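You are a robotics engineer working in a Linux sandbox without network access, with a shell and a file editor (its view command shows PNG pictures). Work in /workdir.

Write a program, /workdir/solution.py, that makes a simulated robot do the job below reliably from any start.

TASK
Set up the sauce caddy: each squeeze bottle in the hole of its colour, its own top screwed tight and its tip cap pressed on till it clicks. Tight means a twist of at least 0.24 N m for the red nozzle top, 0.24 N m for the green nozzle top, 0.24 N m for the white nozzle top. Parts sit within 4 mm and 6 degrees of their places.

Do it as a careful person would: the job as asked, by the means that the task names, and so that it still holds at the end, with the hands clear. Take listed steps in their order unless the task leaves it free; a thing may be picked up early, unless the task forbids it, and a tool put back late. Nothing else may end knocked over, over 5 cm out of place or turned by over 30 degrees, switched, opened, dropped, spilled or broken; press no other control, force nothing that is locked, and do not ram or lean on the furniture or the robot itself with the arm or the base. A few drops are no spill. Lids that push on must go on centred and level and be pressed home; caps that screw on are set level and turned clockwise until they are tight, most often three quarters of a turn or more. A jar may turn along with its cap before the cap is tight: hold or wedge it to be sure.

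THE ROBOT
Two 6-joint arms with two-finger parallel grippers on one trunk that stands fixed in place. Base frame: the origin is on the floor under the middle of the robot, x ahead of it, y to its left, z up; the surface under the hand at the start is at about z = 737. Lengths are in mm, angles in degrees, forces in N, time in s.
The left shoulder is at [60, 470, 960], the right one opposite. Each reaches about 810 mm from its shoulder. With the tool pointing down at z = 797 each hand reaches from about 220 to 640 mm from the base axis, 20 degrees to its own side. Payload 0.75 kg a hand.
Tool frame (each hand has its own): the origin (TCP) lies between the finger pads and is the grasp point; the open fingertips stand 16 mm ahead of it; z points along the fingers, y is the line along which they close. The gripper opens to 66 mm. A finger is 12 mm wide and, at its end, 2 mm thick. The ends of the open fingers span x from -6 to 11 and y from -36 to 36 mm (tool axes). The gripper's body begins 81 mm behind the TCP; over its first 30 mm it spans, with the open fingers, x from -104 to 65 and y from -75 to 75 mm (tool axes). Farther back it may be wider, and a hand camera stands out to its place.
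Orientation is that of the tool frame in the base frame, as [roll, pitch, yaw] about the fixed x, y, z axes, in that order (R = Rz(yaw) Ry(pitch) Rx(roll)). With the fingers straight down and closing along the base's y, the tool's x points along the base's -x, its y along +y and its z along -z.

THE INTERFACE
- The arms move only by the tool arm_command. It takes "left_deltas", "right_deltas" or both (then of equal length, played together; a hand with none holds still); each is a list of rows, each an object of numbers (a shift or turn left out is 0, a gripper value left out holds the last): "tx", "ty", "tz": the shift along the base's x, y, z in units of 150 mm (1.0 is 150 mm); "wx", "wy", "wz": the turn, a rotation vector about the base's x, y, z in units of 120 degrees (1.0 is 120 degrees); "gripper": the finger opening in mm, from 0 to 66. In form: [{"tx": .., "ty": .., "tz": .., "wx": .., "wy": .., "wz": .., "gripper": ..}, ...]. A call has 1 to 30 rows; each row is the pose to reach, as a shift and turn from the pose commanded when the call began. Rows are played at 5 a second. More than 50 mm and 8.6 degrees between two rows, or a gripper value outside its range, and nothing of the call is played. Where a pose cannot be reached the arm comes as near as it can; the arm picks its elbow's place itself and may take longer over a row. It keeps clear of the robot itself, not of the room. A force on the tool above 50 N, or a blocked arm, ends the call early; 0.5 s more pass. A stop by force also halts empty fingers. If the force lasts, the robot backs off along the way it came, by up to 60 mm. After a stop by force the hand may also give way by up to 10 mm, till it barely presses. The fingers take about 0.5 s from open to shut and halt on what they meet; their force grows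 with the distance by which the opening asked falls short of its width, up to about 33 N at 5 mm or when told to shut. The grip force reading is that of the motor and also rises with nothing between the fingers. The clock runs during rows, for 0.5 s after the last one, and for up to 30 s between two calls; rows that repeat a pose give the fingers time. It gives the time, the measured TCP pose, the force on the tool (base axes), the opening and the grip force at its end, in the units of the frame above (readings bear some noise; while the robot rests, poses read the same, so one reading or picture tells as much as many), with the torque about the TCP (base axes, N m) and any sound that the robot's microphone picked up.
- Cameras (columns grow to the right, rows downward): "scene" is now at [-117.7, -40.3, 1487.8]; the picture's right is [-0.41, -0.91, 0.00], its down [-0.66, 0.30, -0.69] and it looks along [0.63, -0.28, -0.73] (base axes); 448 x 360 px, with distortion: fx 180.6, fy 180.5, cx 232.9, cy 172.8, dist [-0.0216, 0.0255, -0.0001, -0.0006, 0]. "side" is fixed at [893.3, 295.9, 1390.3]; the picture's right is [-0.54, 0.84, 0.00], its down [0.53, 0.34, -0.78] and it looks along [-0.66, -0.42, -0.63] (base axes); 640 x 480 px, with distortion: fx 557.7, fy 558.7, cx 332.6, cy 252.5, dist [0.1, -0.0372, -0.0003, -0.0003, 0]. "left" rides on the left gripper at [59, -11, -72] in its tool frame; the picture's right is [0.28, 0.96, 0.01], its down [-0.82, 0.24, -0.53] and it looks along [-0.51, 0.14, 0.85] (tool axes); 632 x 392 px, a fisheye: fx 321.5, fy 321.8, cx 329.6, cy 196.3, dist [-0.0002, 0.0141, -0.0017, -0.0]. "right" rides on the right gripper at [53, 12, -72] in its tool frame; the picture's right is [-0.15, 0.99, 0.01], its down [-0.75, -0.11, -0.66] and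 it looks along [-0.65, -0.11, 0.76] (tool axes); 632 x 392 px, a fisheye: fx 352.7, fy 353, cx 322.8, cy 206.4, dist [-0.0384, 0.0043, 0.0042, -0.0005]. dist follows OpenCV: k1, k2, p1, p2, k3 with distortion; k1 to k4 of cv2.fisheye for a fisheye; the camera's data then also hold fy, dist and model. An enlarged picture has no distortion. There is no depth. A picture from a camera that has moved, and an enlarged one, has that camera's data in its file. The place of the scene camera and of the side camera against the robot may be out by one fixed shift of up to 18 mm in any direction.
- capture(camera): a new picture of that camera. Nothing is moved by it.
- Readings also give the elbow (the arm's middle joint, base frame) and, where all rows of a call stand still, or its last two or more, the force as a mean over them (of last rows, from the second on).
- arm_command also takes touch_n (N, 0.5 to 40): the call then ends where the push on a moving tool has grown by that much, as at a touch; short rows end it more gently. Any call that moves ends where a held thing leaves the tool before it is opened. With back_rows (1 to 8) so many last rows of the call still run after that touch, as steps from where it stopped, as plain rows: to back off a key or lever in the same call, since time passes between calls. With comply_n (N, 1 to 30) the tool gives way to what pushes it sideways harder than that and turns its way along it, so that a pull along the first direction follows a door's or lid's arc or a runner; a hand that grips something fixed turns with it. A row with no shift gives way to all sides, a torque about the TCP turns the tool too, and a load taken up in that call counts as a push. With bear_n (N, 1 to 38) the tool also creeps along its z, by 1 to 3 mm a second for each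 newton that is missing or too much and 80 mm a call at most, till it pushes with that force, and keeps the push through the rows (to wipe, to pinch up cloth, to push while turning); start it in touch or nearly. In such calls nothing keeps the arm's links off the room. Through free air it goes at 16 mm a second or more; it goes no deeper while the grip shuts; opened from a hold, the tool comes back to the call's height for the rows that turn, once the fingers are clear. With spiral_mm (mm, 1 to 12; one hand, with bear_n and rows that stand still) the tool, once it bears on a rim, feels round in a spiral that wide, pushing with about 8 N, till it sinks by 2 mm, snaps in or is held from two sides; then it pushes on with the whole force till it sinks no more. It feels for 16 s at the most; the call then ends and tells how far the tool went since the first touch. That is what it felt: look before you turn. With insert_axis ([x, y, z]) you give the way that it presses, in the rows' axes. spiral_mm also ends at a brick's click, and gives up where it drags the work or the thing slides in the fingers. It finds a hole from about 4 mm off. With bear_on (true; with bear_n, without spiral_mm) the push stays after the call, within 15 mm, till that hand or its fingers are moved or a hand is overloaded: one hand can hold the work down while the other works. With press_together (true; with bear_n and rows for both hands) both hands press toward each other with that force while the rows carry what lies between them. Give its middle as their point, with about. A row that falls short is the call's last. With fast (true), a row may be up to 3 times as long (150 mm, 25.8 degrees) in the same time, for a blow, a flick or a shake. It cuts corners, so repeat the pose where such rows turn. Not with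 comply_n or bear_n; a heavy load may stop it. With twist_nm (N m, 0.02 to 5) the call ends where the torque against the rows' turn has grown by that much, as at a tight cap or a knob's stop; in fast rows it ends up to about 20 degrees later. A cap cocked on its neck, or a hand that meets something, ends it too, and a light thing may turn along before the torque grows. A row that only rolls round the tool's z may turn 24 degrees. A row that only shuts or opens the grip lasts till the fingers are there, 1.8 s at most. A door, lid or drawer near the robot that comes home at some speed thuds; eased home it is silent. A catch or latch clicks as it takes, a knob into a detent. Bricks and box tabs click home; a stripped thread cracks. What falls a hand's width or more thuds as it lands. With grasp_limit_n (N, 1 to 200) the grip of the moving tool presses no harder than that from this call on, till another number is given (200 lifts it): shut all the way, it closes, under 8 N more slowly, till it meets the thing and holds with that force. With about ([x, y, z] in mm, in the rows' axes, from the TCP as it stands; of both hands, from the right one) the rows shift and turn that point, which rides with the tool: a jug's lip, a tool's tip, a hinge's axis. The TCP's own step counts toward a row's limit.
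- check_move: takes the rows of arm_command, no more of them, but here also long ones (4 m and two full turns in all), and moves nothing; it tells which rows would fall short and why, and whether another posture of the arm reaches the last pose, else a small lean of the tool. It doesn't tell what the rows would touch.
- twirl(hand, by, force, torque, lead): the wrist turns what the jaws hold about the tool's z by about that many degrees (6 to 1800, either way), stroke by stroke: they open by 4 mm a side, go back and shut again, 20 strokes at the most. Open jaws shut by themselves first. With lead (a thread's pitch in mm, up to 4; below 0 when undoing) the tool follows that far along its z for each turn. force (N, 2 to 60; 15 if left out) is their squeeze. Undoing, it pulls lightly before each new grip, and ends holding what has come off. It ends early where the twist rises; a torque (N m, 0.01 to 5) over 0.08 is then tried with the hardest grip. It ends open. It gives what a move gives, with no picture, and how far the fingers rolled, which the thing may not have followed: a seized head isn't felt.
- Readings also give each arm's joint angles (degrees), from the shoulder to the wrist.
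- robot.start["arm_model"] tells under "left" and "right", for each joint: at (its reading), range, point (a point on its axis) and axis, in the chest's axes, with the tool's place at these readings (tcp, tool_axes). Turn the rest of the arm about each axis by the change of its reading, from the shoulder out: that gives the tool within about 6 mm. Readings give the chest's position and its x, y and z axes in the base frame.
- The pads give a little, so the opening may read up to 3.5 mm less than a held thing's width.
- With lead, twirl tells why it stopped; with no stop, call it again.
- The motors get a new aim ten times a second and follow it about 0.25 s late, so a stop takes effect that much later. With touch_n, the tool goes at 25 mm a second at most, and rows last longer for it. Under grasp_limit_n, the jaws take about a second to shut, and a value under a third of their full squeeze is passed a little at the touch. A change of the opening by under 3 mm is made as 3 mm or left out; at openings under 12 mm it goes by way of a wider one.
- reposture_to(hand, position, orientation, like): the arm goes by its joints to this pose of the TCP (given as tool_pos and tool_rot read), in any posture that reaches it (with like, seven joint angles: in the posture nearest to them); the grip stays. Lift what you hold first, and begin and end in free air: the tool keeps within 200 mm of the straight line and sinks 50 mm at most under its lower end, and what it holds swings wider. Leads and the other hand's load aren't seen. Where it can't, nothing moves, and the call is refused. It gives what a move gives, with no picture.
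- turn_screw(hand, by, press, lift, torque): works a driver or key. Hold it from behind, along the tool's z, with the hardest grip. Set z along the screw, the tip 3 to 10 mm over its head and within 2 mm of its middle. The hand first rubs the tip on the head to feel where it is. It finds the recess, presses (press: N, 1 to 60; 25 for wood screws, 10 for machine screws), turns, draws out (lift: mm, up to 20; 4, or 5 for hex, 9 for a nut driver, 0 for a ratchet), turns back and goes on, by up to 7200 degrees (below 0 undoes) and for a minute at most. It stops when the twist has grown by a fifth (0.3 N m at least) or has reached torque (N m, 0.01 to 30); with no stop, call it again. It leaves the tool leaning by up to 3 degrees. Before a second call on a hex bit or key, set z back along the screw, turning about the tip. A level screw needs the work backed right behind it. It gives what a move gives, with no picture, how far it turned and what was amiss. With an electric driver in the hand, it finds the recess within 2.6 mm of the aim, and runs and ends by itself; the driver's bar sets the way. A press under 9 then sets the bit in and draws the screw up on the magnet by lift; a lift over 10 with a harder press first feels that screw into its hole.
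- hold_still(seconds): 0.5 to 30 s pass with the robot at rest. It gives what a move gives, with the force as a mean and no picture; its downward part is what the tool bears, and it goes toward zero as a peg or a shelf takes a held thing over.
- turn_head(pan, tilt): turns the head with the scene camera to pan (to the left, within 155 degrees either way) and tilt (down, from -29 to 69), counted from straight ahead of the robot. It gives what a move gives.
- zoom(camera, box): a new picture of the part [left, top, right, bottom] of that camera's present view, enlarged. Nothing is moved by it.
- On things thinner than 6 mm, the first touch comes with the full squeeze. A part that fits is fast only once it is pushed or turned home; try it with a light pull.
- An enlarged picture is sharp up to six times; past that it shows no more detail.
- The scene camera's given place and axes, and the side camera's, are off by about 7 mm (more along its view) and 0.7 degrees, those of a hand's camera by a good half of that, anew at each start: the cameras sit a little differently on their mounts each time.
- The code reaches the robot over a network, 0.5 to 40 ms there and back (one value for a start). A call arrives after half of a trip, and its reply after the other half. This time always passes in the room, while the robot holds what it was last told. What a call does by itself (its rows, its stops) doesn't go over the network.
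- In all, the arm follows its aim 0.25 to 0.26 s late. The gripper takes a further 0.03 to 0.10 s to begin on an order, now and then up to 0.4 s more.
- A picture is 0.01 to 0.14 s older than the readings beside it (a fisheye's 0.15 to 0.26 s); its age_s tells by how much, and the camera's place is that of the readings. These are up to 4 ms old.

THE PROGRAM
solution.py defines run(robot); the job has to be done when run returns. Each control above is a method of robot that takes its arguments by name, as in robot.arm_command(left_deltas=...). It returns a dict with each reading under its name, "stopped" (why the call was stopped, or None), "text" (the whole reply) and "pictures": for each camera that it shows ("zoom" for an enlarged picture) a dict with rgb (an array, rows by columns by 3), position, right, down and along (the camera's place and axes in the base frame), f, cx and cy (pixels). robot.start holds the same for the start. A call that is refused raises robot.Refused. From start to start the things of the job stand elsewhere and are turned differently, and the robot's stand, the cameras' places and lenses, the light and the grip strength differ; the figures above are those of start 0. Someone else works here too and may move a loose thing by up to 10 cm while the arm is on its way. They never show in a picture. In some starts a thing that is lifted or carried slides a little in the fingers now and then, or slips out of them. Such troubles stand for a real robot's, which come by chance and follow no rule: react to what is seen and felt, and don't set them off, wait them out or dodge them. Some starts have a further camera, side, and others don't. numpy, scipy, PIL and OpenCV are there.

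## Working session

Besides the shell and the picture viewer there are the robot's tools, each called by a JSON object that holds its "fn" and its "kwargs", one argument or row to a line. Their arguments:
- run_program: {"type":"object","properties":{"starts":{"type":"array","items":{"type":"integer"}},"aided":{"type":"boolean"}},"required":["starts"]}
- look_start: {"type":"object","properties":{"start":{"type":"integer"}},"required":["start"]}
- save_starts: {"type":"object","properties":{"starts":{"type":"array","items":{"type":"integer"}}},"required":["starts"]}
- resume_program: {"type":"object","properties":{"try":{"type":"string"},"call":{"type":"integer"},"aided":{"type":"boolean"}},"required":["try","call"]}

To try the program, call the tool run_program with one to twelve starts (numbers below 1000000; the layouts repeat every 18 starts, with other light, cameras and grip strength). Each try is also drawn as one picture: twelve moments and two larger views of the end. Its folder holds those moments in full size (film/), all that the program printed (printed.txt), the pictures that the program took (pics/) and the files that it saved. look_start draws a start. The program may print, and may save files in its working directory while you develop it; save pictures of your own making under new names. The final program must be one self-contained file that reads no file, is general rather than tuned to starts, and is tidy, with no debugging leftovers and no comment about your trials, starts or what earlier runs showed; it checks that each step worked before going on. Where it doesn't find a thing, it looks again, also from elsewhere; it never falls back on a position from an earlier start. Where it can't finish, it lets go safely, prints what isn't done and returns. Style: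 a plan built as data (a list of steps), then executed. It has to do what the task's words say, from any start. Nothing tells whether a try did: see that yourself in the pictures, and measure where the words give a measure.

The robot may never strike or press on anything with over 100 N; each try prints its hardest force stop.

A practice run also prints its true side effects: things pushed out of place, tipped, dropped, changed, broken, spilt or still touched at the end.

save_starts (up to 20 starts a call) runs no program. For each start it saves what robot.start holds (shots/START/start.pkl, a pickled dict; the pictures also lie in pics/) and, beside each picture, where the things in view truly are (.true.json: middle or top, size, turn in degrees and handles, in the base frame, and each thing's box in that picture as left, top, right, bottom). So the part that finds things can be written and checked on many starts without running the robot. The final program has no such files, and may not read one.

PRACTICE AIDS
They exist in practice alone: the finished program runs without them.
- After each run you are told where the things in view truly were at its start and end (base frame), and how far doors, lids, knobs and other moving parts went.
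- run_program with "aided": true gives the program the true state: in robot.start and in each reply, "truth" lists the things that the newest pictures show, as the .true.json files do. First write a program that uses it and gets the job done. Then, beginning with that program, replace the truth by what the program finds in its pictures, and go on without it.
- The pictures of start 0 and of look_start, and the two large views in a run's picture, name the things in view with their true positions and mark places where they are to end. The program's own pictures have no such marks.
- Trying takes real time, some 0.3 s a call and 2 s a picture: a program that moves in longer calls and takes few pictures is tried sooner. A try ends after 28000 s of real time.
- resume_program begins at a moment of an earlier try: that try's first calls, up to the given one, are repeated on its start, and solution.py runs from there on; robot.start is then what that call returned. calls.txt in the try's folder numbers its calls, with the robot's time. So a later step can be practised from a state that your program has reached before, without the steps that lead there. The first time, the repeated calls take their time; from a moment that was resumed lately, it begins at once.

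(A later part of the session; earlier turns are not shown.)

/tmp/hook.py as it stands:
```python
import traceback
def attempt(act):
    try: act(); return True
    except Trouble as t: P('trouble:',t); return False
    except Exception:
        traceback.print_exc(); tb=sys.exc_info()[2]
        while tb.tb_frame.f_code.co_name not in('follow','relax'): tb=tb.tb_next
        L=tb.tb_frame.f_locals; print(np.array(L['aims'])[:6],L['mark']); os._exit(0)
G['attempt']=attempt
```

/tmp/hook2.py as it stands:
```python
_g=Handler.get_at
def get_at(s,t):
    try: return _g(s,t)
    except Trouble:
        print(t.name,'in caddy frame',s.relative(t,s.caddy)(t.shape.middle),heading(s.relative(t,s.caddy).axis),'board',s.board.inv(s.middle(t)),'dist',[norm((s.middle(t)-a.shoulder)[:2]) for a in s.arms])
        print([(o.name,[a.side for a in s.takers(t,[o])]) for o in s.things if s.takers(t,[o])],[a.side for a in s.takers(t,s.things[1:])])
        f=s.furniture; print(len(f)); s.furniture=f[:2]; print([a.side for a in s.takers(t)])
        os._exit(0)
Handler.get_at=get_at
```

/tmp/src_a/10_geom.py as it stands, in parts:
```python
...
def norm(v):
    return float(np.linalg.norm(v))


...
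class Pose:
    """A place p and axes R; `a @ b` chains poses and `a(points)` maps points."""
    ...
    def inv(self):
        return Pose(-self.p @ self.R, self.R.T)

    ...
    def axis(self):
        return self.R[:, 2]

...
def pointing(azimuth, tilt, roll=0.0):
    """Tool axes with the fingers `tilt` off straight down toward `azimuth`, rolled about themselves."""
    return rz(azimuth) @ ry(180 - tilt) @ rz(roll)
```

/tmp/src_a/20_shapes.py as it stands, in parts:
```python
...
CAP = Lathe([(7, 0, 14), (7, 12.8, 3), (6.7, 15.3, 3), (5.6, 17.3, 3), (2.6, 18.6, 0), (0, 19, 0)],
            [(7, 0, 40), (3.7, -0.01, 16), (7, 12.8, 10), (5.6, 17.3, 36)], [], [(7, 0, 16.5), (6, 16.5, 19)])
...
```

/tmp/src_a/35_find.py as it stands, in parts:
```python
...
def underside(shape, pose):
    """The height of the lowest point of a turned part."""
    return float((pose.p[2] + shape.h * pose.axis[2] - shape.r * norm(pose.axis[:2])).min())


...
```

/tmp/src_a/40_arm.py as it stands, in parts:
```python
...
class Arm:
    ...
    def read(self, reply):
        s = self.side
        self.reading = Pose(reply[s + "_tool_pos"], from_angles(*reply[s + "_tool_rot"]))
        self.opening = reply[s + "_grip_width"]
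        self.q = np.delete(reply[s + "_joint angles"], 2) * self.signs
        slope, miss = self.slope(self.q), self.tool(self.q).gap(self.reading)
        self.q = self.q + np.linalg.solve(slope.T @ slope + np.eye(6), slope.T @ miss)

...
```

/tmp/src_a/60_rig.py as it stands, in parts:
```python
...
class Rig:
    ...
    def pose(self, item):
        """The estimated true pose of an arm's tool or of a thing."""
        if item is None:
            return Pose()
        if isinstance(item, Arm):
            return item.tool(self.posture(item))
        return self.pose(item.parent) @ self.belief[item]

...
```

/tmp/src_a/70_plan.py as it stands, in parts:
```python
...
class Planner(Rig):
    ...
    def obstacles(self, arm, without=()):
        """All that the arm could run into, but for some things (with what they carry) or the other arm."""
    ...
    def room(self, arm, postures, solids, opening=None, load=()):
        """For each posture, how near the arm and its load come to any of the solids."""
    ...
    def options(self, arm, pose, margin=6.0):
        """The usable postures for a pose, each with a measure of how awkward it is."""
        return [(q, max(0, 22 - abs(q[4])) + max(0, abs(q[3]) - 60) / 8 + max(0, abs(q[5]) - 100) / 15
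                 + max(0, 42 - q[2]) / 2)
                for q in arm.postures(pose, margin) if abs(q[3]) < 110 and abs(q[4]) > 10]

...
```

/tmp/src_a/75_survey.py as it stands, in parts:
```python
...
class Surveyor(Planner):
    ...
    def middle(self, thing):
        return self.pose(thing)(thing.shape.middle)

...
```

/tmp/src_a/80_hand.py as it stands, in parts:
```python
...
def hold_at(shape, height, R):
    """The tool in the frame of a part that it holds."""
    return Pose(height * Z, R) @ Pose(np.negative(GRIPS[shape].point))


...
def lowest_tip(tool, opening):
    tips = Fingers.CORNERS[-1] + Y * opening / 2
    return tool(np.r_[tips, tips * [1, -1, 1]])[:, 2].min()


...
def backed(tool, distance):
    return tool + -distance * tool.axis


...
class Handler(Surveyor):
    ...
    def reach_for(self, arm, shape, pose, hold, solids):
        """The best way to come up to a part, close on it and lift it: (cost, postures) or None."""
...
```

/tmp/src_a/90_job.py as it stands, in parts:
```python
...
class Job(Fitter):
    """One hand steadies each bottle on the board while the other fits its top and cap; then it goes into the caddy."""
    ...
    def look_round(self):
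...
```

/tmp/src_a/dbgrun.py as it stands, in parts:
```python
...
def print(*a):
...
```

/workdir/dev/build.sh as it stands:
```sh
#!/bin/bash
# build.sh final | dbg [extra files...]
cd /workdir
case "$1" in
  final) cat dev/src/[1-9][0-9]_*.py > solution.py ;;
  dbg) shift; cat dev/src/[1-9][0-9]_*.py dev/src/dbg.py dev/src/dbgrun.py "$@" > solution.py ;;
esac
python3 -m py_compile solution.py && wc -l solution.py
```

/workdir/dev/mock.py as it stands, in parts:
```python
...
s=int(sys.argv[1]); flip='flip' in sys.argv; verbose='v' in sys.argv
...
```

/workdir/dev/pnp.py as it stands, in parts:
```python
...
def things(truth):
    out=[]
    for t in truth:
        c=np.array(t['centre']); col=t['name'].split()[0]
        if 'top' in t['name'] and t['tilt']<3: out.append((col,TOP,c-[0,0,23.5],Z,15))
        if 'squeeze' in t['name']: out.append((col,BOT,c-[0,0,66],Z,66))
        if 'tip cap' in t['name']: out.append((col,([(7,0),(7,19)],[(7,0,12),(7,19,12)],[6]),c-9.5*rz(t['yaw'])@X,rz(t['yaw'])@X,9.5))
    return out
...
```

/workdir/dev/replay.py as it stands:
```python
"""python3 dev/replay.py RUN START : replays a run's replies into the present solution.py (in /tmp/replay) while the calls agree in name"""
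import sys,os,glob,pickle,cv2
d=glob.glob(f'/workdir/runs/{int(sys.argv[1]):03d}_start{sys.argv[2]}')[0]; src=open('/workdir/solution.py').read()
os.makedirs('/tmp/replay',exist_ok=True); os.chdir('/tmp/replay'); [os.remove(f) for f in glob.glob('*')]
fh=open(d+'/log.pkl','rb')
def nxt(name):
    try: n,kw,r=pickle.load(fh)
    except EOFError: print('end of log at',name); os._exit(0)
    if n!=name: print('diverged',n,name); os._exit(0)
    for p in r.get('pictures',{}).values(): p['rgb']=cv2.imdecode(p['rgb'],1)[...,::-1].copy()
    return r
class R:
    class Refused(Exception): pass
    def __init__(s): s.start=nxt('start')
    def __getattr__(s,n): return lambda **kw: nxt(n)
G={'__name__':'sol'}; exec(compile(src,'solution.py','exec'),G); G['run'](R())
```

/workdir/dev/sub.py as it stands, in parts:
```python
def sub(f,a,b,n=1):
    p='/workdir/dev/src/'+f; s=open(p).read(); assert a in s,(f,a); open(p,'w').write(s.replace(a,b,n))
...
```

```bash
cd /workdir && sed -i "s/print(np.array(L\['aims'\])\[:6\],L\['mark'\])/np.set_printoptions(precision=1); print(np.array(L['aims'])[-12:],L['mark'],np.array([L['start'].gap(b) for b in L['poses']])[18:34])/; s/traceback.print_exc(); //" /tmp/hook.py; HOOK=/tmp/hook.py timeout 280 python3 -u dev/mock.py 178 v 2>&1| tail -30 | cut -c1-200; sed -n 40,110p dev/src/40_arm.py
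```

```text
         let_go red bottle at [354. -27. 745.] q[-69.  38.  85.  50.  40.  95.]
   29 hold the red bottle
         take red bottle left c0 q[-49.  50. 106.  35. -65. -14.] tilt 86
   33 trouble: the left arm finds no clear way
   33 stand the red bottle at a work place
         take red bottle left c1 q[-71.  41.  79.  48.  49.  90.] tilt 40
[[-54.2  12.3  86.5  31.4  74.1  63.8]
 [-56.6  14.1  85.9  33.1  72.5  67.3]
 [-59.1  15.9  85.2  34.9  70.9  70.8]
 [-61.6  17.8  84.6  36.6  69.3  74.3]
 [-64.1  19.6  84.   38.4  67.7  77.8]
 [-66.6  21.4  83.4  40.1  66.1  81.3]
 [-69.   23.2  82.8  41.9  64.5  84.9]
 [-71.5  25.1  82.2  43.6  62.9  88.4]
 [-74.   26.9  81.6  45.4  61.3  91.9]
 [-74.   29.2  81.6  45.4  59.   91.9]
 [-74.   31.5  81.6  45.4  56.6  91.9]
 [-74.   33.9  81.6  45.4  54.3  91.9]] 0 [[ 103.5 -264.5 -105.8   36.3   -8.3 -111.5]
 [  99.  -285.4 -113.2   39.1   -8.6 -118. ]
 [  93.1 -306.5 -120.8   41.9   -8.8 -124.6]
 [  85.6 -327.7 -128.6   44.9   -9.1 -131.2]
 [  76.6 -348.9 -136.7   48.1   -9.3 -137.7]
 [  66.  -370.  -145.    51.5   -9.6 -144.2]
 [  53.8 -390.8 -153.6   55.    -9.8 -150.6]
 [  40.  -411.2 -162.5   58.8  -10.  -157. ]
 [  24.6 -431.1 -171.7   62.8  -10.2 -163.3]
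 [  23.8 -438.7 -192.9   62.2  -10.3 -165.3]
 [  22.5 -445.4 -214.5   61.5  -10.5 -167.2]
 [  20.8 -451.3 -236.4   56.    -9.9 -156.4]
 [  20.8 -451.3 -236.4   56.    -9.9 -156.4]]
        return (self.shoulder + 0 * elbow, upper), (elbow, fore), (tcp, tool)

    def tool(self, q):
        return Pose(*self.links(q)[2])

    def bulk(self, q, pad):
        """The arm without its fingers, as solids."""
        upper, fore, tool = (Pose(*link) for link in self.links(q))
        boxes = [(upper, self.UPPER_ARM), (fore, self.FOREARM)] + [(tool, box) for box in self.BODY]
        return [Solid(link, *box, pad=pad) for link, box in boxes]

    def slope(self, q, point=(0, 0, 0)):
        """How a point of the tool shifts and turns with each joint."""
        here = self.tool(q) @ Pose(point)
        return np.array([here.gap(self.tool(q + 0.01 * e) @ Pose(point)) for e in np.eye(6)]).T / 0.01

    def postures(self, pose, margin=2.0):
        """The postures with the elbow up that bring the tool to a pose."""
        wrist = pose.p - self.HAND * pose.axis - self.shoulder
        far, upper, kink = norm(wrist), norm(self.UPPER), angle(self.UPPER, Z)
        if not 120 < far < upper + self.FORE - 1.5 * margin:
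            return []
        bend = math.degrees(math.acos((far ** 2 - upper ** 2 - self.FORE ** 2) / (2 * upper * self.FORE)))
        rise = math.degrees(math.acos((far ** 2 + upper ** 2 - self.FORE ** 2) / (2 * upper * far)))
        arm = [heading(wrist), angle(wrist, Z) - rise - kink, bend + kink]
        M = (rz(arm[0]) @ ry(arm[1] + arm[2])).T @ pose.R
        roll, pitch, spin = heading(M[:, 2]), angle(M[:, 2], Z), heading([-M[2, 0], M[2, 1]])
        both = np.r_[arm, roll, pitch, spin], np.r_[arm, wrap(roll + 180), -pitch, wrap(spin + 180)]
        return [q for q in both if (q > self.LOW + margin).all() and (q < self.HIGH - margin).all()]

    def nearest(self, pose, q, margin=0.5):
        return min(self.postures(pose, margin), key=lambda other: np.abs(other - q).sum(), default=None)

    def softness(self, q):
        """How far gravity pulls each joint off its aim, and how far the aim must lead to overcome friction."""
        (_, upper), (elbow, fore), (tcp, tool) = self.links(q)
        near, wrist, hand = (np.array([elbow, elbow + self.FORE * fore[:, 2], tcp - 90 * tool[:, 2]])
                             - self.shoulder) @ rz(q[0])[:, 0]
        lever = np.cross(tool[:, 2], -Z) @ fore
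        droop = [0, (1.27 * near + 2.3 * hand) / 1000, 1.33 * (hand - near) / 1000, 0.37 * lever[2],
                 0.12 * lever @ rz(q[3])[:, 1], 0]
        return np.array(droop), np.array([0.13, 0.4 + abs(near + wrist + 0.35 * hand) / 1050, 0.38, 0.1, 0.2, 0.14])

    def strain(self, q, force):
        """How far the aims must lead for the tool to push with a force."""
        return np.degrees(np.degrees(self.slope(q)[:3].T) @ force / 1000 / self.STIFFNESS)

    @property
    def aim(self):
        return self.q + self.lead - self.softness(self.q)[0]

    def aims(self, path):
        """What to tell the motors so that the joints follow a path in spite of gravity and friction."""
        aims, last, lead = [self.aim], self.q, self.lead
        for q in path:
            droop, band = self.softness(q)
            ahead = np.where(np.abs(q - last) > 0.02, band * np.sign(q - last), lead)
            if len(aims) == 1 and np.abs(ahead - lead).max() > 0.5:
                aims.append(aims[0] + ahead - lead)
            aims.append(q + ahead - droop)
            last, lead = q, ahead
        return aims

    def note_move(self, before, aim):
        """Keeps track of the leads: a joint that went the way it was led is at the edge of its band."""
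        droop, band = self.softness(self.q)
        lead = aim + droop - self.q
        self.lead = np.where((self.q - before) * np.sign(lead) > 0.15, band * np.sign(lead), np.clip(lead, -band, band))
```

```bash
cd /workdir && dev/build.sh dbg && awk 'length>120{print FILENAME": "FNR}' dev/src/[1-9]*.py; timeout 550 python3 dev/replay.py 41 76 | tail -5; tail -3 /tmp/replay/log.txt | cut -c1-150; grep -c . /tmp/synth/b.txt; grep -v "all three" /tmp/synth/b.txt | cut -c1-200
```

```text
2530 solution.py
    watch 3 1.0s cc:81/83 rb:70/68 gb:65/64 wb:67/56 rt:- gt:76/76 wt:- rc:- gc:63/49 wc:-
    v044 #182 right white cap ok 0.70 n118 s2.7 moved [-0.2 -1.4  2.  -2.8  0.2 -0.5] d117 0.3s
        err [-3.7  0.4  2.3] tilt 90/90.1
46
178  cpu 57s robot 678s calls [373, 6] | trouble: the left arm finds no clear way | trouble: [ -2.  -6. -22.  -4.   2.  11.] | shift red bottle | not done: stand the red bottle at a work place; hold t
183  cpu 34s robot 627s calls [355, 8] | shift green cap | trouble: neither hand can get at the green cap | shift green cap | trouble: neither hand can get at the green cap | shift white bottle | not 
199  cpu 51s robot 645s calls [367, 10] | shift green top | trouble: neither hand can get at the green top | shift green top | trouble: neither hand can get at the green top | shift white top | not do
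200  cpu 39s robot 598s calls [334, 6] | shift green cap | trouble: neither hand can get at the green cap | shift green cap | trouble: neither hand can get at the green cap | not done: get the green p
```

```bash
cd /workdir && export OMP_NUM_THREADS=1 OPENBLAS_NUM_THREADS=1; for s in 199 200; do HOOK=/tmp/hook2.py timeout 280 python3 -u dev/mock.py $s quick 2>&1| tail -5 | cut -c1-200; done
```

```text
green top in caddy frame [75. 95. 24.] 0.0 board [ 88. 128.  24.] dist [753.690173815818, 667.0186315305027]
[('caddy', ['right'])] []
12
[]
green cap in caddy frame [172.  64.   7.] -41.66587124200826 board [199.  93.   7.] dist [748.3298593232327, 609.3481891314789]
[] []
12
[]
```

```bash
cd /workdir && cat > /tmp/hook.py <<'EOF'
def learn(s):
    s.calibrated=set(s.arms); s.look_round(); t=s.kits[os.environ['COL']].cap; t.inspected=True
    print([(o.name,s.pose(s.caddy).inv(s.middle(o))[:2]) for o in s.things[1:] if norm(s.middle(o)-s.middle(t))<150],s.pose(s.caddy).inv(s.right.shoulder))
    arm=s.right; solids=s.obstacles(arm,[*s.things[1:],*s.arms]); res=[]; P0=s.pose(t)
    for az,tilt,roll in product(range(0,360,10),range(0,65,5),range(0,360,10)):
        if tilt==0 and az: continue
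        R=pointing(az,tilt,roll); c=abs(R[:,1]@P0.axis)
        if 0.35<c<0.97: continue
        tool=Pose(s.middle(t),R)@Pose((-3.2,0,-10)); op=26+7*(c>.5); short=underside(CAP,P0)+1.2-lowest_tip(tool,op)
        if short>-4*tool.axis[2]: continue
        tool=backed(tool,max(0,short)/-tool.axis[2])
        for q,aw in s.options(arm,tool): res.append((float(round(s.room(arm,q,solids,op)[0],1)),tilt,float(round(c,2)),float(round(short,1)),round(aw)))
    print(len(res),sum(r[0]>3 for r in res),sorted(res)[::-1][:10]); os._exit(0)
Job.learn_arms=learn
EOF
export OMP_NUM_THREADS=1 OPENBLAS_NUM_THREADS=1; for s in 200 183; do COL=green HOOK=/tmp/hook.py timeout 200 python3 -u dev/mock.py $s; done
```

```text
[('green top', array([297., 110.])), ('white top', array([222.,  81.])), ('red cap', array([305.,  58.])), ('green cap', array([172.,  64.]))] [ 630. -338.  201.]
285 63 [(6.2, 20, 0.98, 3.7, 0), (6.2, 20, 0.07, 3.5, 0), (6.2, 15, 0.99, 3.7, 1), (6.2, 15, 0.99, 3.6, 1), (6.2, 15, 0.99, 3.1, 1), (6.2, 15, 0.99, 2.9, 1), (6.2, 15, 0.98, 3.7, 0), (6.2, 15, 0.98, 3.6, 0), (6.2, 15, 0.24, 3.7, 0), (6.2, 15, 0.24, 3.6, 4)]
[('white top', array([230.,   5.])), ('green cap', array([106.,  78.]))] [ 505. -397.  213.]
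205 0 [(-5.3, 15, 0.33, 3.7, 0), (-5.3, 15, 0.17, 3.7, 0), (-5.3, 15, 0.0, 3.7, 0), (-6.3, 15, 0.0, 3.6, 4), (-7.0, 15, 0.34, 3.3, 0), (-7.3, 15, 0.17, 3.3, 0), (-7.3, 15, 0.17, 3.3, 0), (-7.3, 15, 0.0, 3.3, 0), (-7.3, 10, 0.35, 2.5, 4), (-8.0, 15, 0.34, 2.8, 0)]
```

```bash
cd /workdir && cat > /tmp/hook.py <<'EOF'
def learn(s):
    s.calibrated=set(s.arms); s.look_round(); t=s.kits[os.environ['COL']].cap; t.inspected=True
    arm=s.right; solids=s.obstacles(arm,[*s.things[1:],*s.arms]); res=[]; P0=s.pose(t)
    for tilt,roll in product(range(40,141,5),(0,180,90,-90,15,-15,165,195)):
        if roll in(90,-90) and abs(tilt-90)>10: continue
        r=s.reach_for(arm,CAP,P0,hold_at(CAP,9.5,pointing(0,tilt,roll)),solids)
        if r: res.append((tilt,roll,round(r[0])))
    print(res); os._exit(0)
Job.learn_arms=learn
EOF
export OMP_NUM_THREADS=1 OPENBLAS_NUM_THREADS=1; for s in 200; do COL=green HOOK=/tmp/hook.py timeout 200 python3 -u dev/mock.py $s; done; grep -c . /tmp/synth/b.txt; grep -v "all three" /tmp/synth/b.txt | cut -c1-160
```

```text
[(75, 165, 30), (80, 90, 33), (80, -90, 33), (80, -15, 35), (80, 165, 31), (85, 90, 31), (85, -90, 30), (85, -15, 38)]
48
178  cpu 57s robot 678s calls [373, 6] | trouble: the left arm finds no clear way | trouble: [ -2.  -6. -22.  -4.   2.  11.] | shift red bottle | not done: stan
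183  cpu 34s robot 627s calls [355, 8] | shift green cap | trouble: neither hand can get at the green cap | shift green cap | trouble: neither hand can get at t
199  cpu 51s robot 645s calls [367, 10] | shift green top | trouble: neither hand can get at the green top | shift green top | trouble: neither hand can get at 
200  cpu 39s robot 598s calls [334, 6] | shift green cap | trouble: neither hand can get at the green cap | shift green cap | trouble: neither hand can get at t
```

```bash
cd /workdir && pkill -f mock; ls dev dev/src; grep -n "def holds" -A45 dev/src/80_hand.py
```

```text
dev:
a1.py
a10.py
a2.py
a3.py
a4.py
a5.py
a6.py
a7.py
a8.py
a9.py
armdata.pkl
build.sh
c1.py
c2.py
c3.py
c4.py
c5.py
cad0.py
ck.py
e1.py
e10.py
e11.py
e12.py
e13.py
e14.py
e15.py
e16.py
e17.py
e18.py
e19.py
e2.py
e20.py
e3.py
e4.py
e5.py
e6.py
e7.py
e8.py
e9.py
ends.py
f1.py
fing.py
fing2.py
fing3.py
geo.py
h_map.py
lay.py
lay2.py
lg.sh
m.png
m2.png
mock.py
mock_a.txt
mock_b.txt
mockall.sh
mont.py
mounts.py
o_0_scene.png
o_0_side.png
o_10_scene.png
o_10_side.png
off.py
p1.py
p2.py
p3.py
pan.py
pans.pkl
pnp.py
replay.py
s1.py
s2.py
s3.py
sag.pkl
scene0.png
scene1.png
side0.png
side1.png
src
src_029
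src_032
src_034
src_035
src_040
src_041
sub.py
t1.py
t10.py
t11.py
t12.py
t13.py
t14.py
t15.py
t16.py
t17.py
t18.py
t19.py
t2.py
t20.py
t21.py
t22.py
t3.py
t4.py
t5.py
t6.py
t7.py
t8.py
t9.py
t_stand.py
t_stand2.py
util.py
xlib.py

dev/src:
10_geom.py
20_shapes.py
30_view.py
35_find.py
40_arm.py
50_belief.py
60_rig.py
70_plan.py
75_survey.py
80_hand.py
85_fit.py
90_job.py
base0.py
dbg.py
dbgrun.py
vis0.py
60:    def holds(self, thing, any_way=False):
61-        """The ways to hold a thing, as (cost, tool in the thing's frame); `any_way` adds those that can't fit it."""
62-        grip, hull = GRIPS[thing.shape], self.hull(thing)
63-        holds = [(i + 3 * j, hold_at(thing.shape, height, pointing(0, tilt, roll)))
64-                 for (i, height), (j, tilt), roll in product(enumerate(grip.heights), enumerate(grip.tilts), (0, 180))]
65-        if any_way and thing.shape is CAP:
66-            holds += [(10, hold_at(CAP, 9, pointing(0, tilt, roll)))
67-                      for tilt, roll in product((0, 25, 110, 135, 170), (0, 180))]
68-            holds += [(15, hold_at(CAP, 9.5, pointing(0, 90, roll))) for roll in (90, -90)]
69-        return [(cost, hold) for cost, hold in holds
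70-                if min(Solid(hold, *box).distance(hull).min() for box in Arm.BODY) > 8]
71-
72-    def reach_for(self, arm, shape, pose, hold, solids):
73-        """The best way to come up to a part, close on it and lift it: (cost, postures) or None."""
74-        opening, floor, candidates = opening_for(shape, hold), underside(shape, pose), []
75-        for tool in spins(pose, hold):
76-            short = max(0, floor + 1.2 - lowest_tip(tool, opening))
77-            if short < max(0, -4 * tool.axis[2]) + 1e-6:
78-                tool = backed(tool, short / max(-tool.axis[2], 0.1))
79-                candidates.append((3 * short + 40 * abs(tool.R[2, 1]),
80-                                   [withdrawn(tool, shape), tool, tool + LIFT * Z]))
81-        return self.choose(arm, candidates, solids + [ground(floor)], opening)
82-
83-    def bring_to(self, arm, shape, hold, seat, depth, solids, near=None):
84-        """The best way to bring a held part over its seat, lower it and draw back: (cost, postures) or None."""
85-        candidates = [(40 * abs(tool.R[2, 1]), [tool + (depth + LIFT) * Z, tool, withdrawn(tool, shape)])
86-                      for tool in spins(seat, hold)]
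87-        return self.choose(arm, candidates, solids, GRIPS[shape].release, near=near)
88-
89-    def ways(self, arm, thing, seat=None, depth=0.0, any_way=False, more=(), without=()):
90-        """The ways in which an arm can take a thing and then bring it to a seat."""
91-        solids = self.obstacles(arm, [thing, *self.idle(), *without]) + list(more)
92-        for cost, hold in self.holds(thing, any_way):
93-            there = self.reach_for(arm, thing.shape, self.pose(thing), hold, solids)
94-            on = there and (self.bring_to(arm, thing.shape, hold, seat, depth, solids, there[1][1]) if seat else there)
95-            if on:
96-                yield Way(cost + there[0] + on[0], arm, there[1])
97-
98-    def take(self, thing, way):
99-        """Closes a hand on a thing."""
100-        arm, planned, middle = way.arm, self.pose(thing), self.middle(thing)
101-        opening = opening_for(thing.shape, planned.inv @ arm.tool(way.postures[1]))
102-
103-        def goal():
104-            now, shift = self.pose(thing), self.middle(thing) - middle
105-            tool = arm.tool(way.postures[1]).turned(swing(planned.axis, now.axis), middle) + shift
```

```bash
cd /workdir && python3 - <<'E'
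exec(open('/workdir/dev/sub.py').read())
sub('80_hand.py','''            holds += [(15, hold_at(CAP, 9.5, pointing(0, 90, roll))) for roll in (90, -90)]
''','''            holds += [(15 + abs(tilt - 90) / 4, hold_at(CAP, 9.5, pointing(0, tilt, roll)))
                      for tilt, roll in product((90, 82, 98), (90, -90))]
''')
E
cat dev/mockall.sh; cat dev/build.sh; (timeout 280 python3 dev/mock.py 200 quick | tail -5) ; (timeout 250 python3 dev/mock.py 3 quick | tail -5)
```

```text
#!/bin/bash
export OMP_NUM_THREADS=1 OPENBLAS_NUM_THREADS=1
for s in ${STARTS:-0 1 2 3 4 5 6 7 8 9 10 11 12 13 14 15 16 17}; do echo $s; done | xargs -P2 -I{} sh -c "python3 /workdir/dev/mock.py {} quick $* 2>&1 | tail -1 | cut -c1-420"
#!/bin/bash
# build.sh final | dbg [extra files...]
cd /workdir
case "$1" in
  final) cat dev/src/[1-9][0-9]_*.py > solution.py ;;
  dbg) shift; cat dev/src/[1-9][0-9]_*.py dev/src/dbg.py dev/src/dbgrun.py "$@" > solution.py ;;
esac
python3 -m py_compile solution.py && wc -l solution.py
200  cpu 175s robot 903s calls [522, 8] | shift red top | shift white cap | shift green cap | all three bottles stand in the caddy, closed and capped
3  cpu 61s robot 911s calls [516, 8] | shift red bottle | shift green top | all three bottles stand in the caddy, closed and capped
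```

```bash
cd /workdir && cat dev/src/80_hand.py
```

```text
# ---------------------------------------------------------------- taking and putting

# heights and tilts of the fingers on the part, the point of the tool that goes there, and the openings
Grip = namedtuple("Grip", "heights tilts point opening release widths force")
GRIPS = {BOTTLE: Grip((98, 85, 70), (40, 20, 55, 70, 82, 0), (1.5, 0, 0), 66, 62, (45.5, 56), 200),
         TOP: Grip((8,), (0, 20, 35, 60, 85), (3, 0, 10), 62, 55, (40, 48), 22),
         CAP: Grip((10,), (90, 75, 60, 45), (3.2, 0, 10), 26, 24, (10, 20), 25)}
Way = namedtuple("Way", "cost arm postures")
LIFT = 25.0
EMPTY = 4.0  # fingers that are shut farther than this hold nothing


def hold_at(shape, height, R):
    """The tool in the frame of a part that it holds."""
    return Pose(height * Z, R) @ Pose(np.negative(GRIPS[shape].point))


def opening_for(shape, hold):
    """How far the fingers open to go round a part, which they may meet at its ends."""
    return GRIPS[shape].opening + 7 * round(abs(hold.R[2, 1]))


def spins(pose, hold, step=10):
    """The tool poses that hold a round thing in one way, all about its axis."""
    level = pose @ Pose(R=rz(heading((X if abs(pose.axis[2]) > 0.95 else -Z) @ pose.R)))
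    return [level @ Pose(R=rz(spin)) @ hold for spin in range(0, 360, step)]


def lowest_tip(tool, opening):
    tips = Fingers.CORNERS[-1] + Y * opening / 2
    return tool(np.r_[tips, tips * [1, -1, 1]])[:, 2].min()


def ground(height):
    return Solid(Pose(), (-3000, -3000, 0), (3000, 3000, height - 3))


def backed(tool, distance):
    return tool + -distance * tool.axis


def withdrawn(tool, shape):
    return backed(tool, 18 + 1.2 * shape.radius) + 12 * Z


def cheapest(ways):
    return min(filter(None, ways), key=lambda way: way[0], default=None)


class Handler(Surveyor):
    """Takes things and puts them down."""

    def hull(self, thing):
        """Points on a thing and on what it carries, in its own frame."""
        return np.vstack([(self.pose(thing).inv @ self.pose(part))(part.shape.hull)
                          for part in self.things if part.known and self.carried(part, thing)])

    def holds(self, thing, any_way=False):
        """The ways to hold a thing, as (cost, tool in the thing's frame); `any_way` adds those that can't fit it."""
        grip, hull = GRIPS[thing.shape], self.hull(thing)
        holds = [(i + 3 * j, hold_at(thing.shape, height, pointing(0, tilt, roll)))
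                 for (i, height), (j, tilt), roll in product(enumerate(grip.heights), enumerate(grip.tilts), (0, 180))]
        if any_way and thing.shape is CAP:
            holds += [(10, hold_at(CAP, 9, pointing(0, tilt, roll)))
                      for tilt, roll in product((0, 25, 110, 135, 170), (0, 180))]
            holds += [(15 + abs(tilt - 90) / 4, hold_at(CAP, 9.5, pointing(0, tilt, roll)))
                      for tilt, roll in product((90, 82, 98), (90, -90))]
        return [(cost, hold) for cost, hold in holds
                if min(Solid(hold, *box).distance(hull).min() for box in Arm.BODY) > 8]

    def reach_for(self, arm, shape, pose, hold, solids):
        """The best way to come up to a part, close on it and lift it: (cost, postures) or None."""
        opening, floor, candidates = opening_for(shape, hold), underside(shape, pose), []
        for tool in spins(pose, hold):
            short = max(0, floor + 1.2 - lowest_tip(tool, opening))
            if short < max(0, -4 * tool.axis[2]) + 1e-6:
                tool = backed(tool, short / max(-tool.axis[2], 0.1))
                candidates.append((3 * short + 40 * abs(tool.R[2, 1]),
                                   [withdrawn(tool, shape), tool, tool + LIFT * Z]))
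        return self.choose(arm, candidates, solids + [ground(floor)], opening)

    def bring_to(self, arm, shape, hold, seat, depth, solids, near=None):
        """The best way to bring a held part over its seat, lower it and draw back: (cost, postures) or None."""
        candidates = [(40 * abs(tool.R[2, 1]), [tool + (depth + LIFT) * Z, tool, withdrawn(tool, shape)])
                      for tool in spins(seat, hold)]
        return self.choose(arm, candidates, solids, GRIPS[shape].release, near=near)

    def ways(self, arm, thing, seat=None, depth=0.0, any_way=False, more=(), without=()):
        """The ways in which an arm can take a thing and then bring it to a seat."""
        solids = self.obstacles(arm, [thing, *self.idle(), *without]) + list(more)
        for cost, hold in self.holds(thing, any_way):
            there = self.reach_for(arm, thing.shape, self.pose(thing), hold, solids)
            on = there and (self.bring_to(arm, thing.shape, hold, seat, depth, solids, there[1][1]) if seat else there)
            if on:
                yield Way(cost + there[0] + on[0], arm, there[1])

    def take(self, thing, way):
        """Closes a hand on a thing."""
        arm, planned, middle = way.arm, self.pose(thing), self.middle(thing)
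        opening = opening_for(thing.shape, planned.inv @ arm.tool(way.postures[1]))

        def goal():
            now, shift = self.pose(thing), self.middle(thing) - middle
            tool = arm.tool(way.postures[1]).turned(swing(planned.axis, now.axis), middle) + shift
            return tool + max(0, underside(thing.shape, now) + 1.2 - lowest_tip(tool, opening)) * Z

        self.make_room(arm)
        self.grip(arm, opening)
        self.travel(arm, way.postures[0])
        self.find_again(arm, thing)
        if norm(self.middle(thing) - middle) > 15:
            raise Trouble(f"the {thing.name} has moved")
        self.glide(arm, backed(goal(), 3), step=10)
        if thing.shape is CAP:
            self.unsettle(thing, 1, 1)
            self.sight(arm, thing)
        self.settle(arm, goal(), 1.0, 1.2, 1.5)
        self.relax(arm)
        self.grip(arm, 0, grasp_limit_n=GRIPS[thing.shape].force)
        self.expect_width(arm, thing)
        self.hand_over(thing, arm, 1.5, 3)
        thing.losses = 0

    def expect_width(self, arm, thing):
        least, most = GRIPS[thing.shape].widths
        if not least < arm.opening < most:
            raise Trouble(f"the {thing.name} is not rightly between the fingers")

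    def check_hold(self, arm, thing):
        """Measures how a thing sits in the fingers; gives how far it has slid."""
        before = self.belief[thing]
        self.unsettle(thing, 1, 2)
        if arm.opening < EMPTY or not (self.sight(arm, thing, least=0.58) or self.find_slid(arm, thing)):
            raise Trouble(f"the {thing.name} has slipped")
        self.expect_width(arm, thing)
        return norm(self.belief[thing].p - before.p) + angle(self.belief[thing].axis, before.axis)

    def find_slid(self, arm, thing):
        """Measures a held thing that may have slid down or swung."""
        shape, covers = self.figure(thing), self.covers(thing, arm)
        view = self.picture(arm, self.middle(thing), shape.reach + 20)

        def score(drop):
            return locate(view, shape, thing.colour, self.pose(thing) + -drop * Z, 16 * np.eye(6), covers).score

        drop = max(np.arange(0, shape.height / 2, 10), key=lambda drop: score(drop) - 0.05 * (drop > 0))
        self.belief.nudge(thing, np.r_[-drop * Z @ self.pose(arm).R, 0, 0, 0])
        for shift, tilt, least in (3, 6, 0.55), (thing.shape.size / 10, 15, 0.45):
            self.unsettle(thing, shift, tilt)
            if self.check(view, thing, least=least):
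                return True
        return False

    def fetch(self, thing, arms, seat, depth=0.0, any_way=False):
        """Takes a thing and brings it over a seat; gives the arm that did it, or None if none of them can."""
        way = cheapest(way for arm in arms for way in self.ways(arm, thing, seat, depth, any_way))
        if way:
            self.take(thing, way)
            self.lift(way.arm, thing)
            self.carry(way.arm, thing, seat, depth)
            return way.arm

    def clearance(self, thing):
        """How high a thing is over the caddy's plate or, beside the caddy, over the board."""
        over_caddy = (np.abs(self.relative(thing, self.caddy).p[:2]) < (135, 52)).all()
        return underside(thing.shape, self.relative(thing, self.floor)) - CADDY.PLATE * over_caddy

    def raise_up(self, thing):
        self.glide(thing.parent, self.pose(thing.parent) + (LIFT - min(0, self.clearance(thing))) * Z, step=12)

    def lift(self, arm, thing):
        """Raises a held thing clear of what it stood on or in."""
        for _ in range(3):
            self.raise_up(thing)
            self.check_hold(arm, thing)
            if self.clearance(thing) > LIFT / 2:
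                return

    def carry(self, arm, thing, seat, depth):
        """Brings a held thing over a seat."""
        for _ in range(3):
            way = self.bring_to(arm, thing.shape, self.belief[thing].inv, seat + 2 * Z, depth, self.obstacles(arm),
                                self.posture(arm))
            if way is None:
                break
            self.travel(arm, way[1][0])
            if self.check_hold(arm, thing) < 10:
                return
        raise Trouble(f"the {thing.name} sits badly in the fingers")

    def carrying(self, thing, place, axis):
        """The tool pose that brings a held thing's origin to a place and its axis into a direction."""
        pose = self.pose(thing)
        return self.pose(thing.parent).turned(swing(pose.axis, axis), pose.p) + (place - pose.p)

    def let_go(self, thing, parent):
        """Opens the hand and draws it back."""
        arm = thing.parent
        opening = min(66, max(GRIPS[thing.shape].release, arm.opening + 11))
        point = self.belief[thing].inv(GRIPS[thing.shape].point)
        self.hand_over(thing, parent)
        self.relax(arm, opening, grasp_limit_n=200)
        for _ in range(3):
            self.unsettle(thing, 2, 2)
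            aside = self.relative(thing, arm)(point)[1] if self.sight(arm, thing) else 0
            if abs(aside) < 3.3:
                break
            tool = self.pose(arm)
            self.glide(arm, tool + -2.5 * Z)  # a dip strips off what clings to one finger
            self.glide(arm, tool @ Pose(math.copysign(3.3, aside) * Y))
        self.glide(arm, withdrawn(self.pose(arm), thing.shape), step=12)

    def leave(self, thing):
        """Lets go of a thing that stands or lies on the board."""
        arm, pose = thing.parent, self.pose(thing)
        self.let_go(thing, self.floor)
        pose = resting(thing.shape, settled(thing.shape, pose.axis), support(self.board, pose(thing.shape.middle)))
        self.place(thing, self.floor, self.pose(self.floor).inv @ pose, [5, 5, 0.5, 0.3, 0.3, 10])
        return arm

    def set_down(self, thing, seat, wary=True):
        """Lowers a thing that is held over a place on the board, and leaves it there."""
        arm = thing.parent
        self.glide(arm, self.carrying(thing, seat.p + 5 * Z, seat.axis), step=5)
        if wary and self.pose(thing).p[2] > seat.p[2] + 11:
            raise Trouble(f"something lies under the {thing.name}")
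        self.settle(arm, self.carrying(thing, seat.p + 4 * Z, seat.axis), 4, 2, 1.5, Z, self.belief[thing].p, tries=2)
        gap = underside(thing.shape, self.pose(thing)) - underside(thing.shape, seat)
        self.glide(arm, self.pose(arm) + -(gap + 1.5) * Z, step=3)
        self.find_again(self.leave(thing), thing, 0.3, 0.2)

    def free_places(self, thing, cost):
        """Places on the board with room round them, the cheapest first."""
        points = level_grid(self.board, BOARD[0] - 35, BOARD[1] - 35, 22).reshape(-1, 3)
        room = np.min([Solid(self.pose(other), *solid, pad=80 * (other in self.missed)).distance(points + 10 * Z)
                       for other in self.things if other.known and not self.carried(other, thing)
                       for solid in other.shape.solids], 0)
        ranked = [(cost(point) + max(0, 110 - space) / 8 + self.whim * self.chance.random(), point)
                  for point, space in zip(points, room) if space > thing.shape.radius + 22]
        return [point for total, point in sorted(ranked, key=lambda item: item[0]) if total < math.inf]

    def seat_at(self, thing, point, arm):
        """How a part is best left at a point: upright, or a cap on its side as the arm meets it now."""
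        if thing.shape is not CAP:
            return Pose(point, self.board.R)
        swivel = heading(point - arm.shoulder) - heading(self.middle(thing) - arm.shoulder)
        return resting(CAP, rz(heading(self.pose(thing).axis) + swivel) @ ry(90), point)

    def lying_about(self):
        return [part for part in self.things[1:] if part.known and part.parent is self.floor]

    def takers(self, thing, without=(), more=()):
        return [arm for arm in self.arms if next(self.ways(arm, thing, any_way=True, more=more, without=without), None)]

    def get_at(self, thing):
        """The arms that can take a thing. What lies in their way is looked at from near, and moved if need be."""
        arms = self.takers(thing)
        others = [other for other in self.lying_about() if other is not thing]
        for other in sorted(others, key=lambda other: norm(self.middle(other) - self.middle(thing)))[:3]:
            if not arms and self.takers(thing, [other]):
                self.inspect(other)
                if not self.takers(thing) and self.takers(other):
                    self.shift(other, self.nearest_arm(self.middle(other)))
                arms = self.takers(thing)
        if not arms:
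            raise Trouble(f"neither hand can get at the {thing.name}")
        return arms

    def shift(self, thing, toward):
        """Moves a thing to a free place where an arm takes it with ease."""
        if not thing.inspected and thing.shape is not BOTTLE:
            self.inspect(thing)
        arms = self.get_at(thing)

        def cost(point):
            spans = {arm: norm((point - arm.shoulder)[:2]) for arm in self.arms}
            return abs(spans[toward] - 420) / 20 + max(0, 900 - spans[self.other(toward)]) / 15 \
                + min((max(0, spans[arm] - 570) / 5 for arm in arms), default=0)

        for point, arm in product(self.free_places(thing, cost)[:40], arms):
            seat = self.seat_at(thing, point, arm)
            if self.fetch(thing, [arm], seat, any_way=True):
                return self.set_down(thing, seat)
        raise Trouble(f"there is no place to move the {thing.name} to")

    def put_away(self, thing):
        """Frees the hand that holds a thing."""
        arm = thing.parent
        with suppress(Trouble):
            self.check_hold(arm, thing)
        if arm.opening < EMPTY:
            self.hand_over(thing, self.floor)
            self.belief.nudge(thing, np.r_[-max(0, self.clearance(thing)) * Z, 0, 0, 0])
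            return self.miss(thing)
        if underside(thing.shape, self.relative(thing, self.floor)) < 6:
            return self.leave(thing)
        self.raise_up(thing)
        places = self.free_places(thing, lambda point: abs(norm((point - self.middle(thing))[:2]) - 80) / 8)[:50]
        steeper = turn_vector(swing(self.pose(arm).axis, -Z))
        for share, point in product((0, 0.35, 1), places):  # aslant, if the hand can't come low enough otherwise
            aslant = resting(thing.shape, turn(share * steeper) @ self.pose(thing).R, point)
            seat = aslant if share else self.seat_at(thing, point, arm)
            way = self.bring_to(arm, thing.shape, self.belief[thing].inv, seat + 2 * Z, 0, self.obstacles(arm),
                                self.posture(arm))
            if way:
                self.travel(arm, way[1][0])
                return self.set_down(thing, seat, wary=False)
        raise Trouble(f"there is no place to put the {thing.name} down")
```

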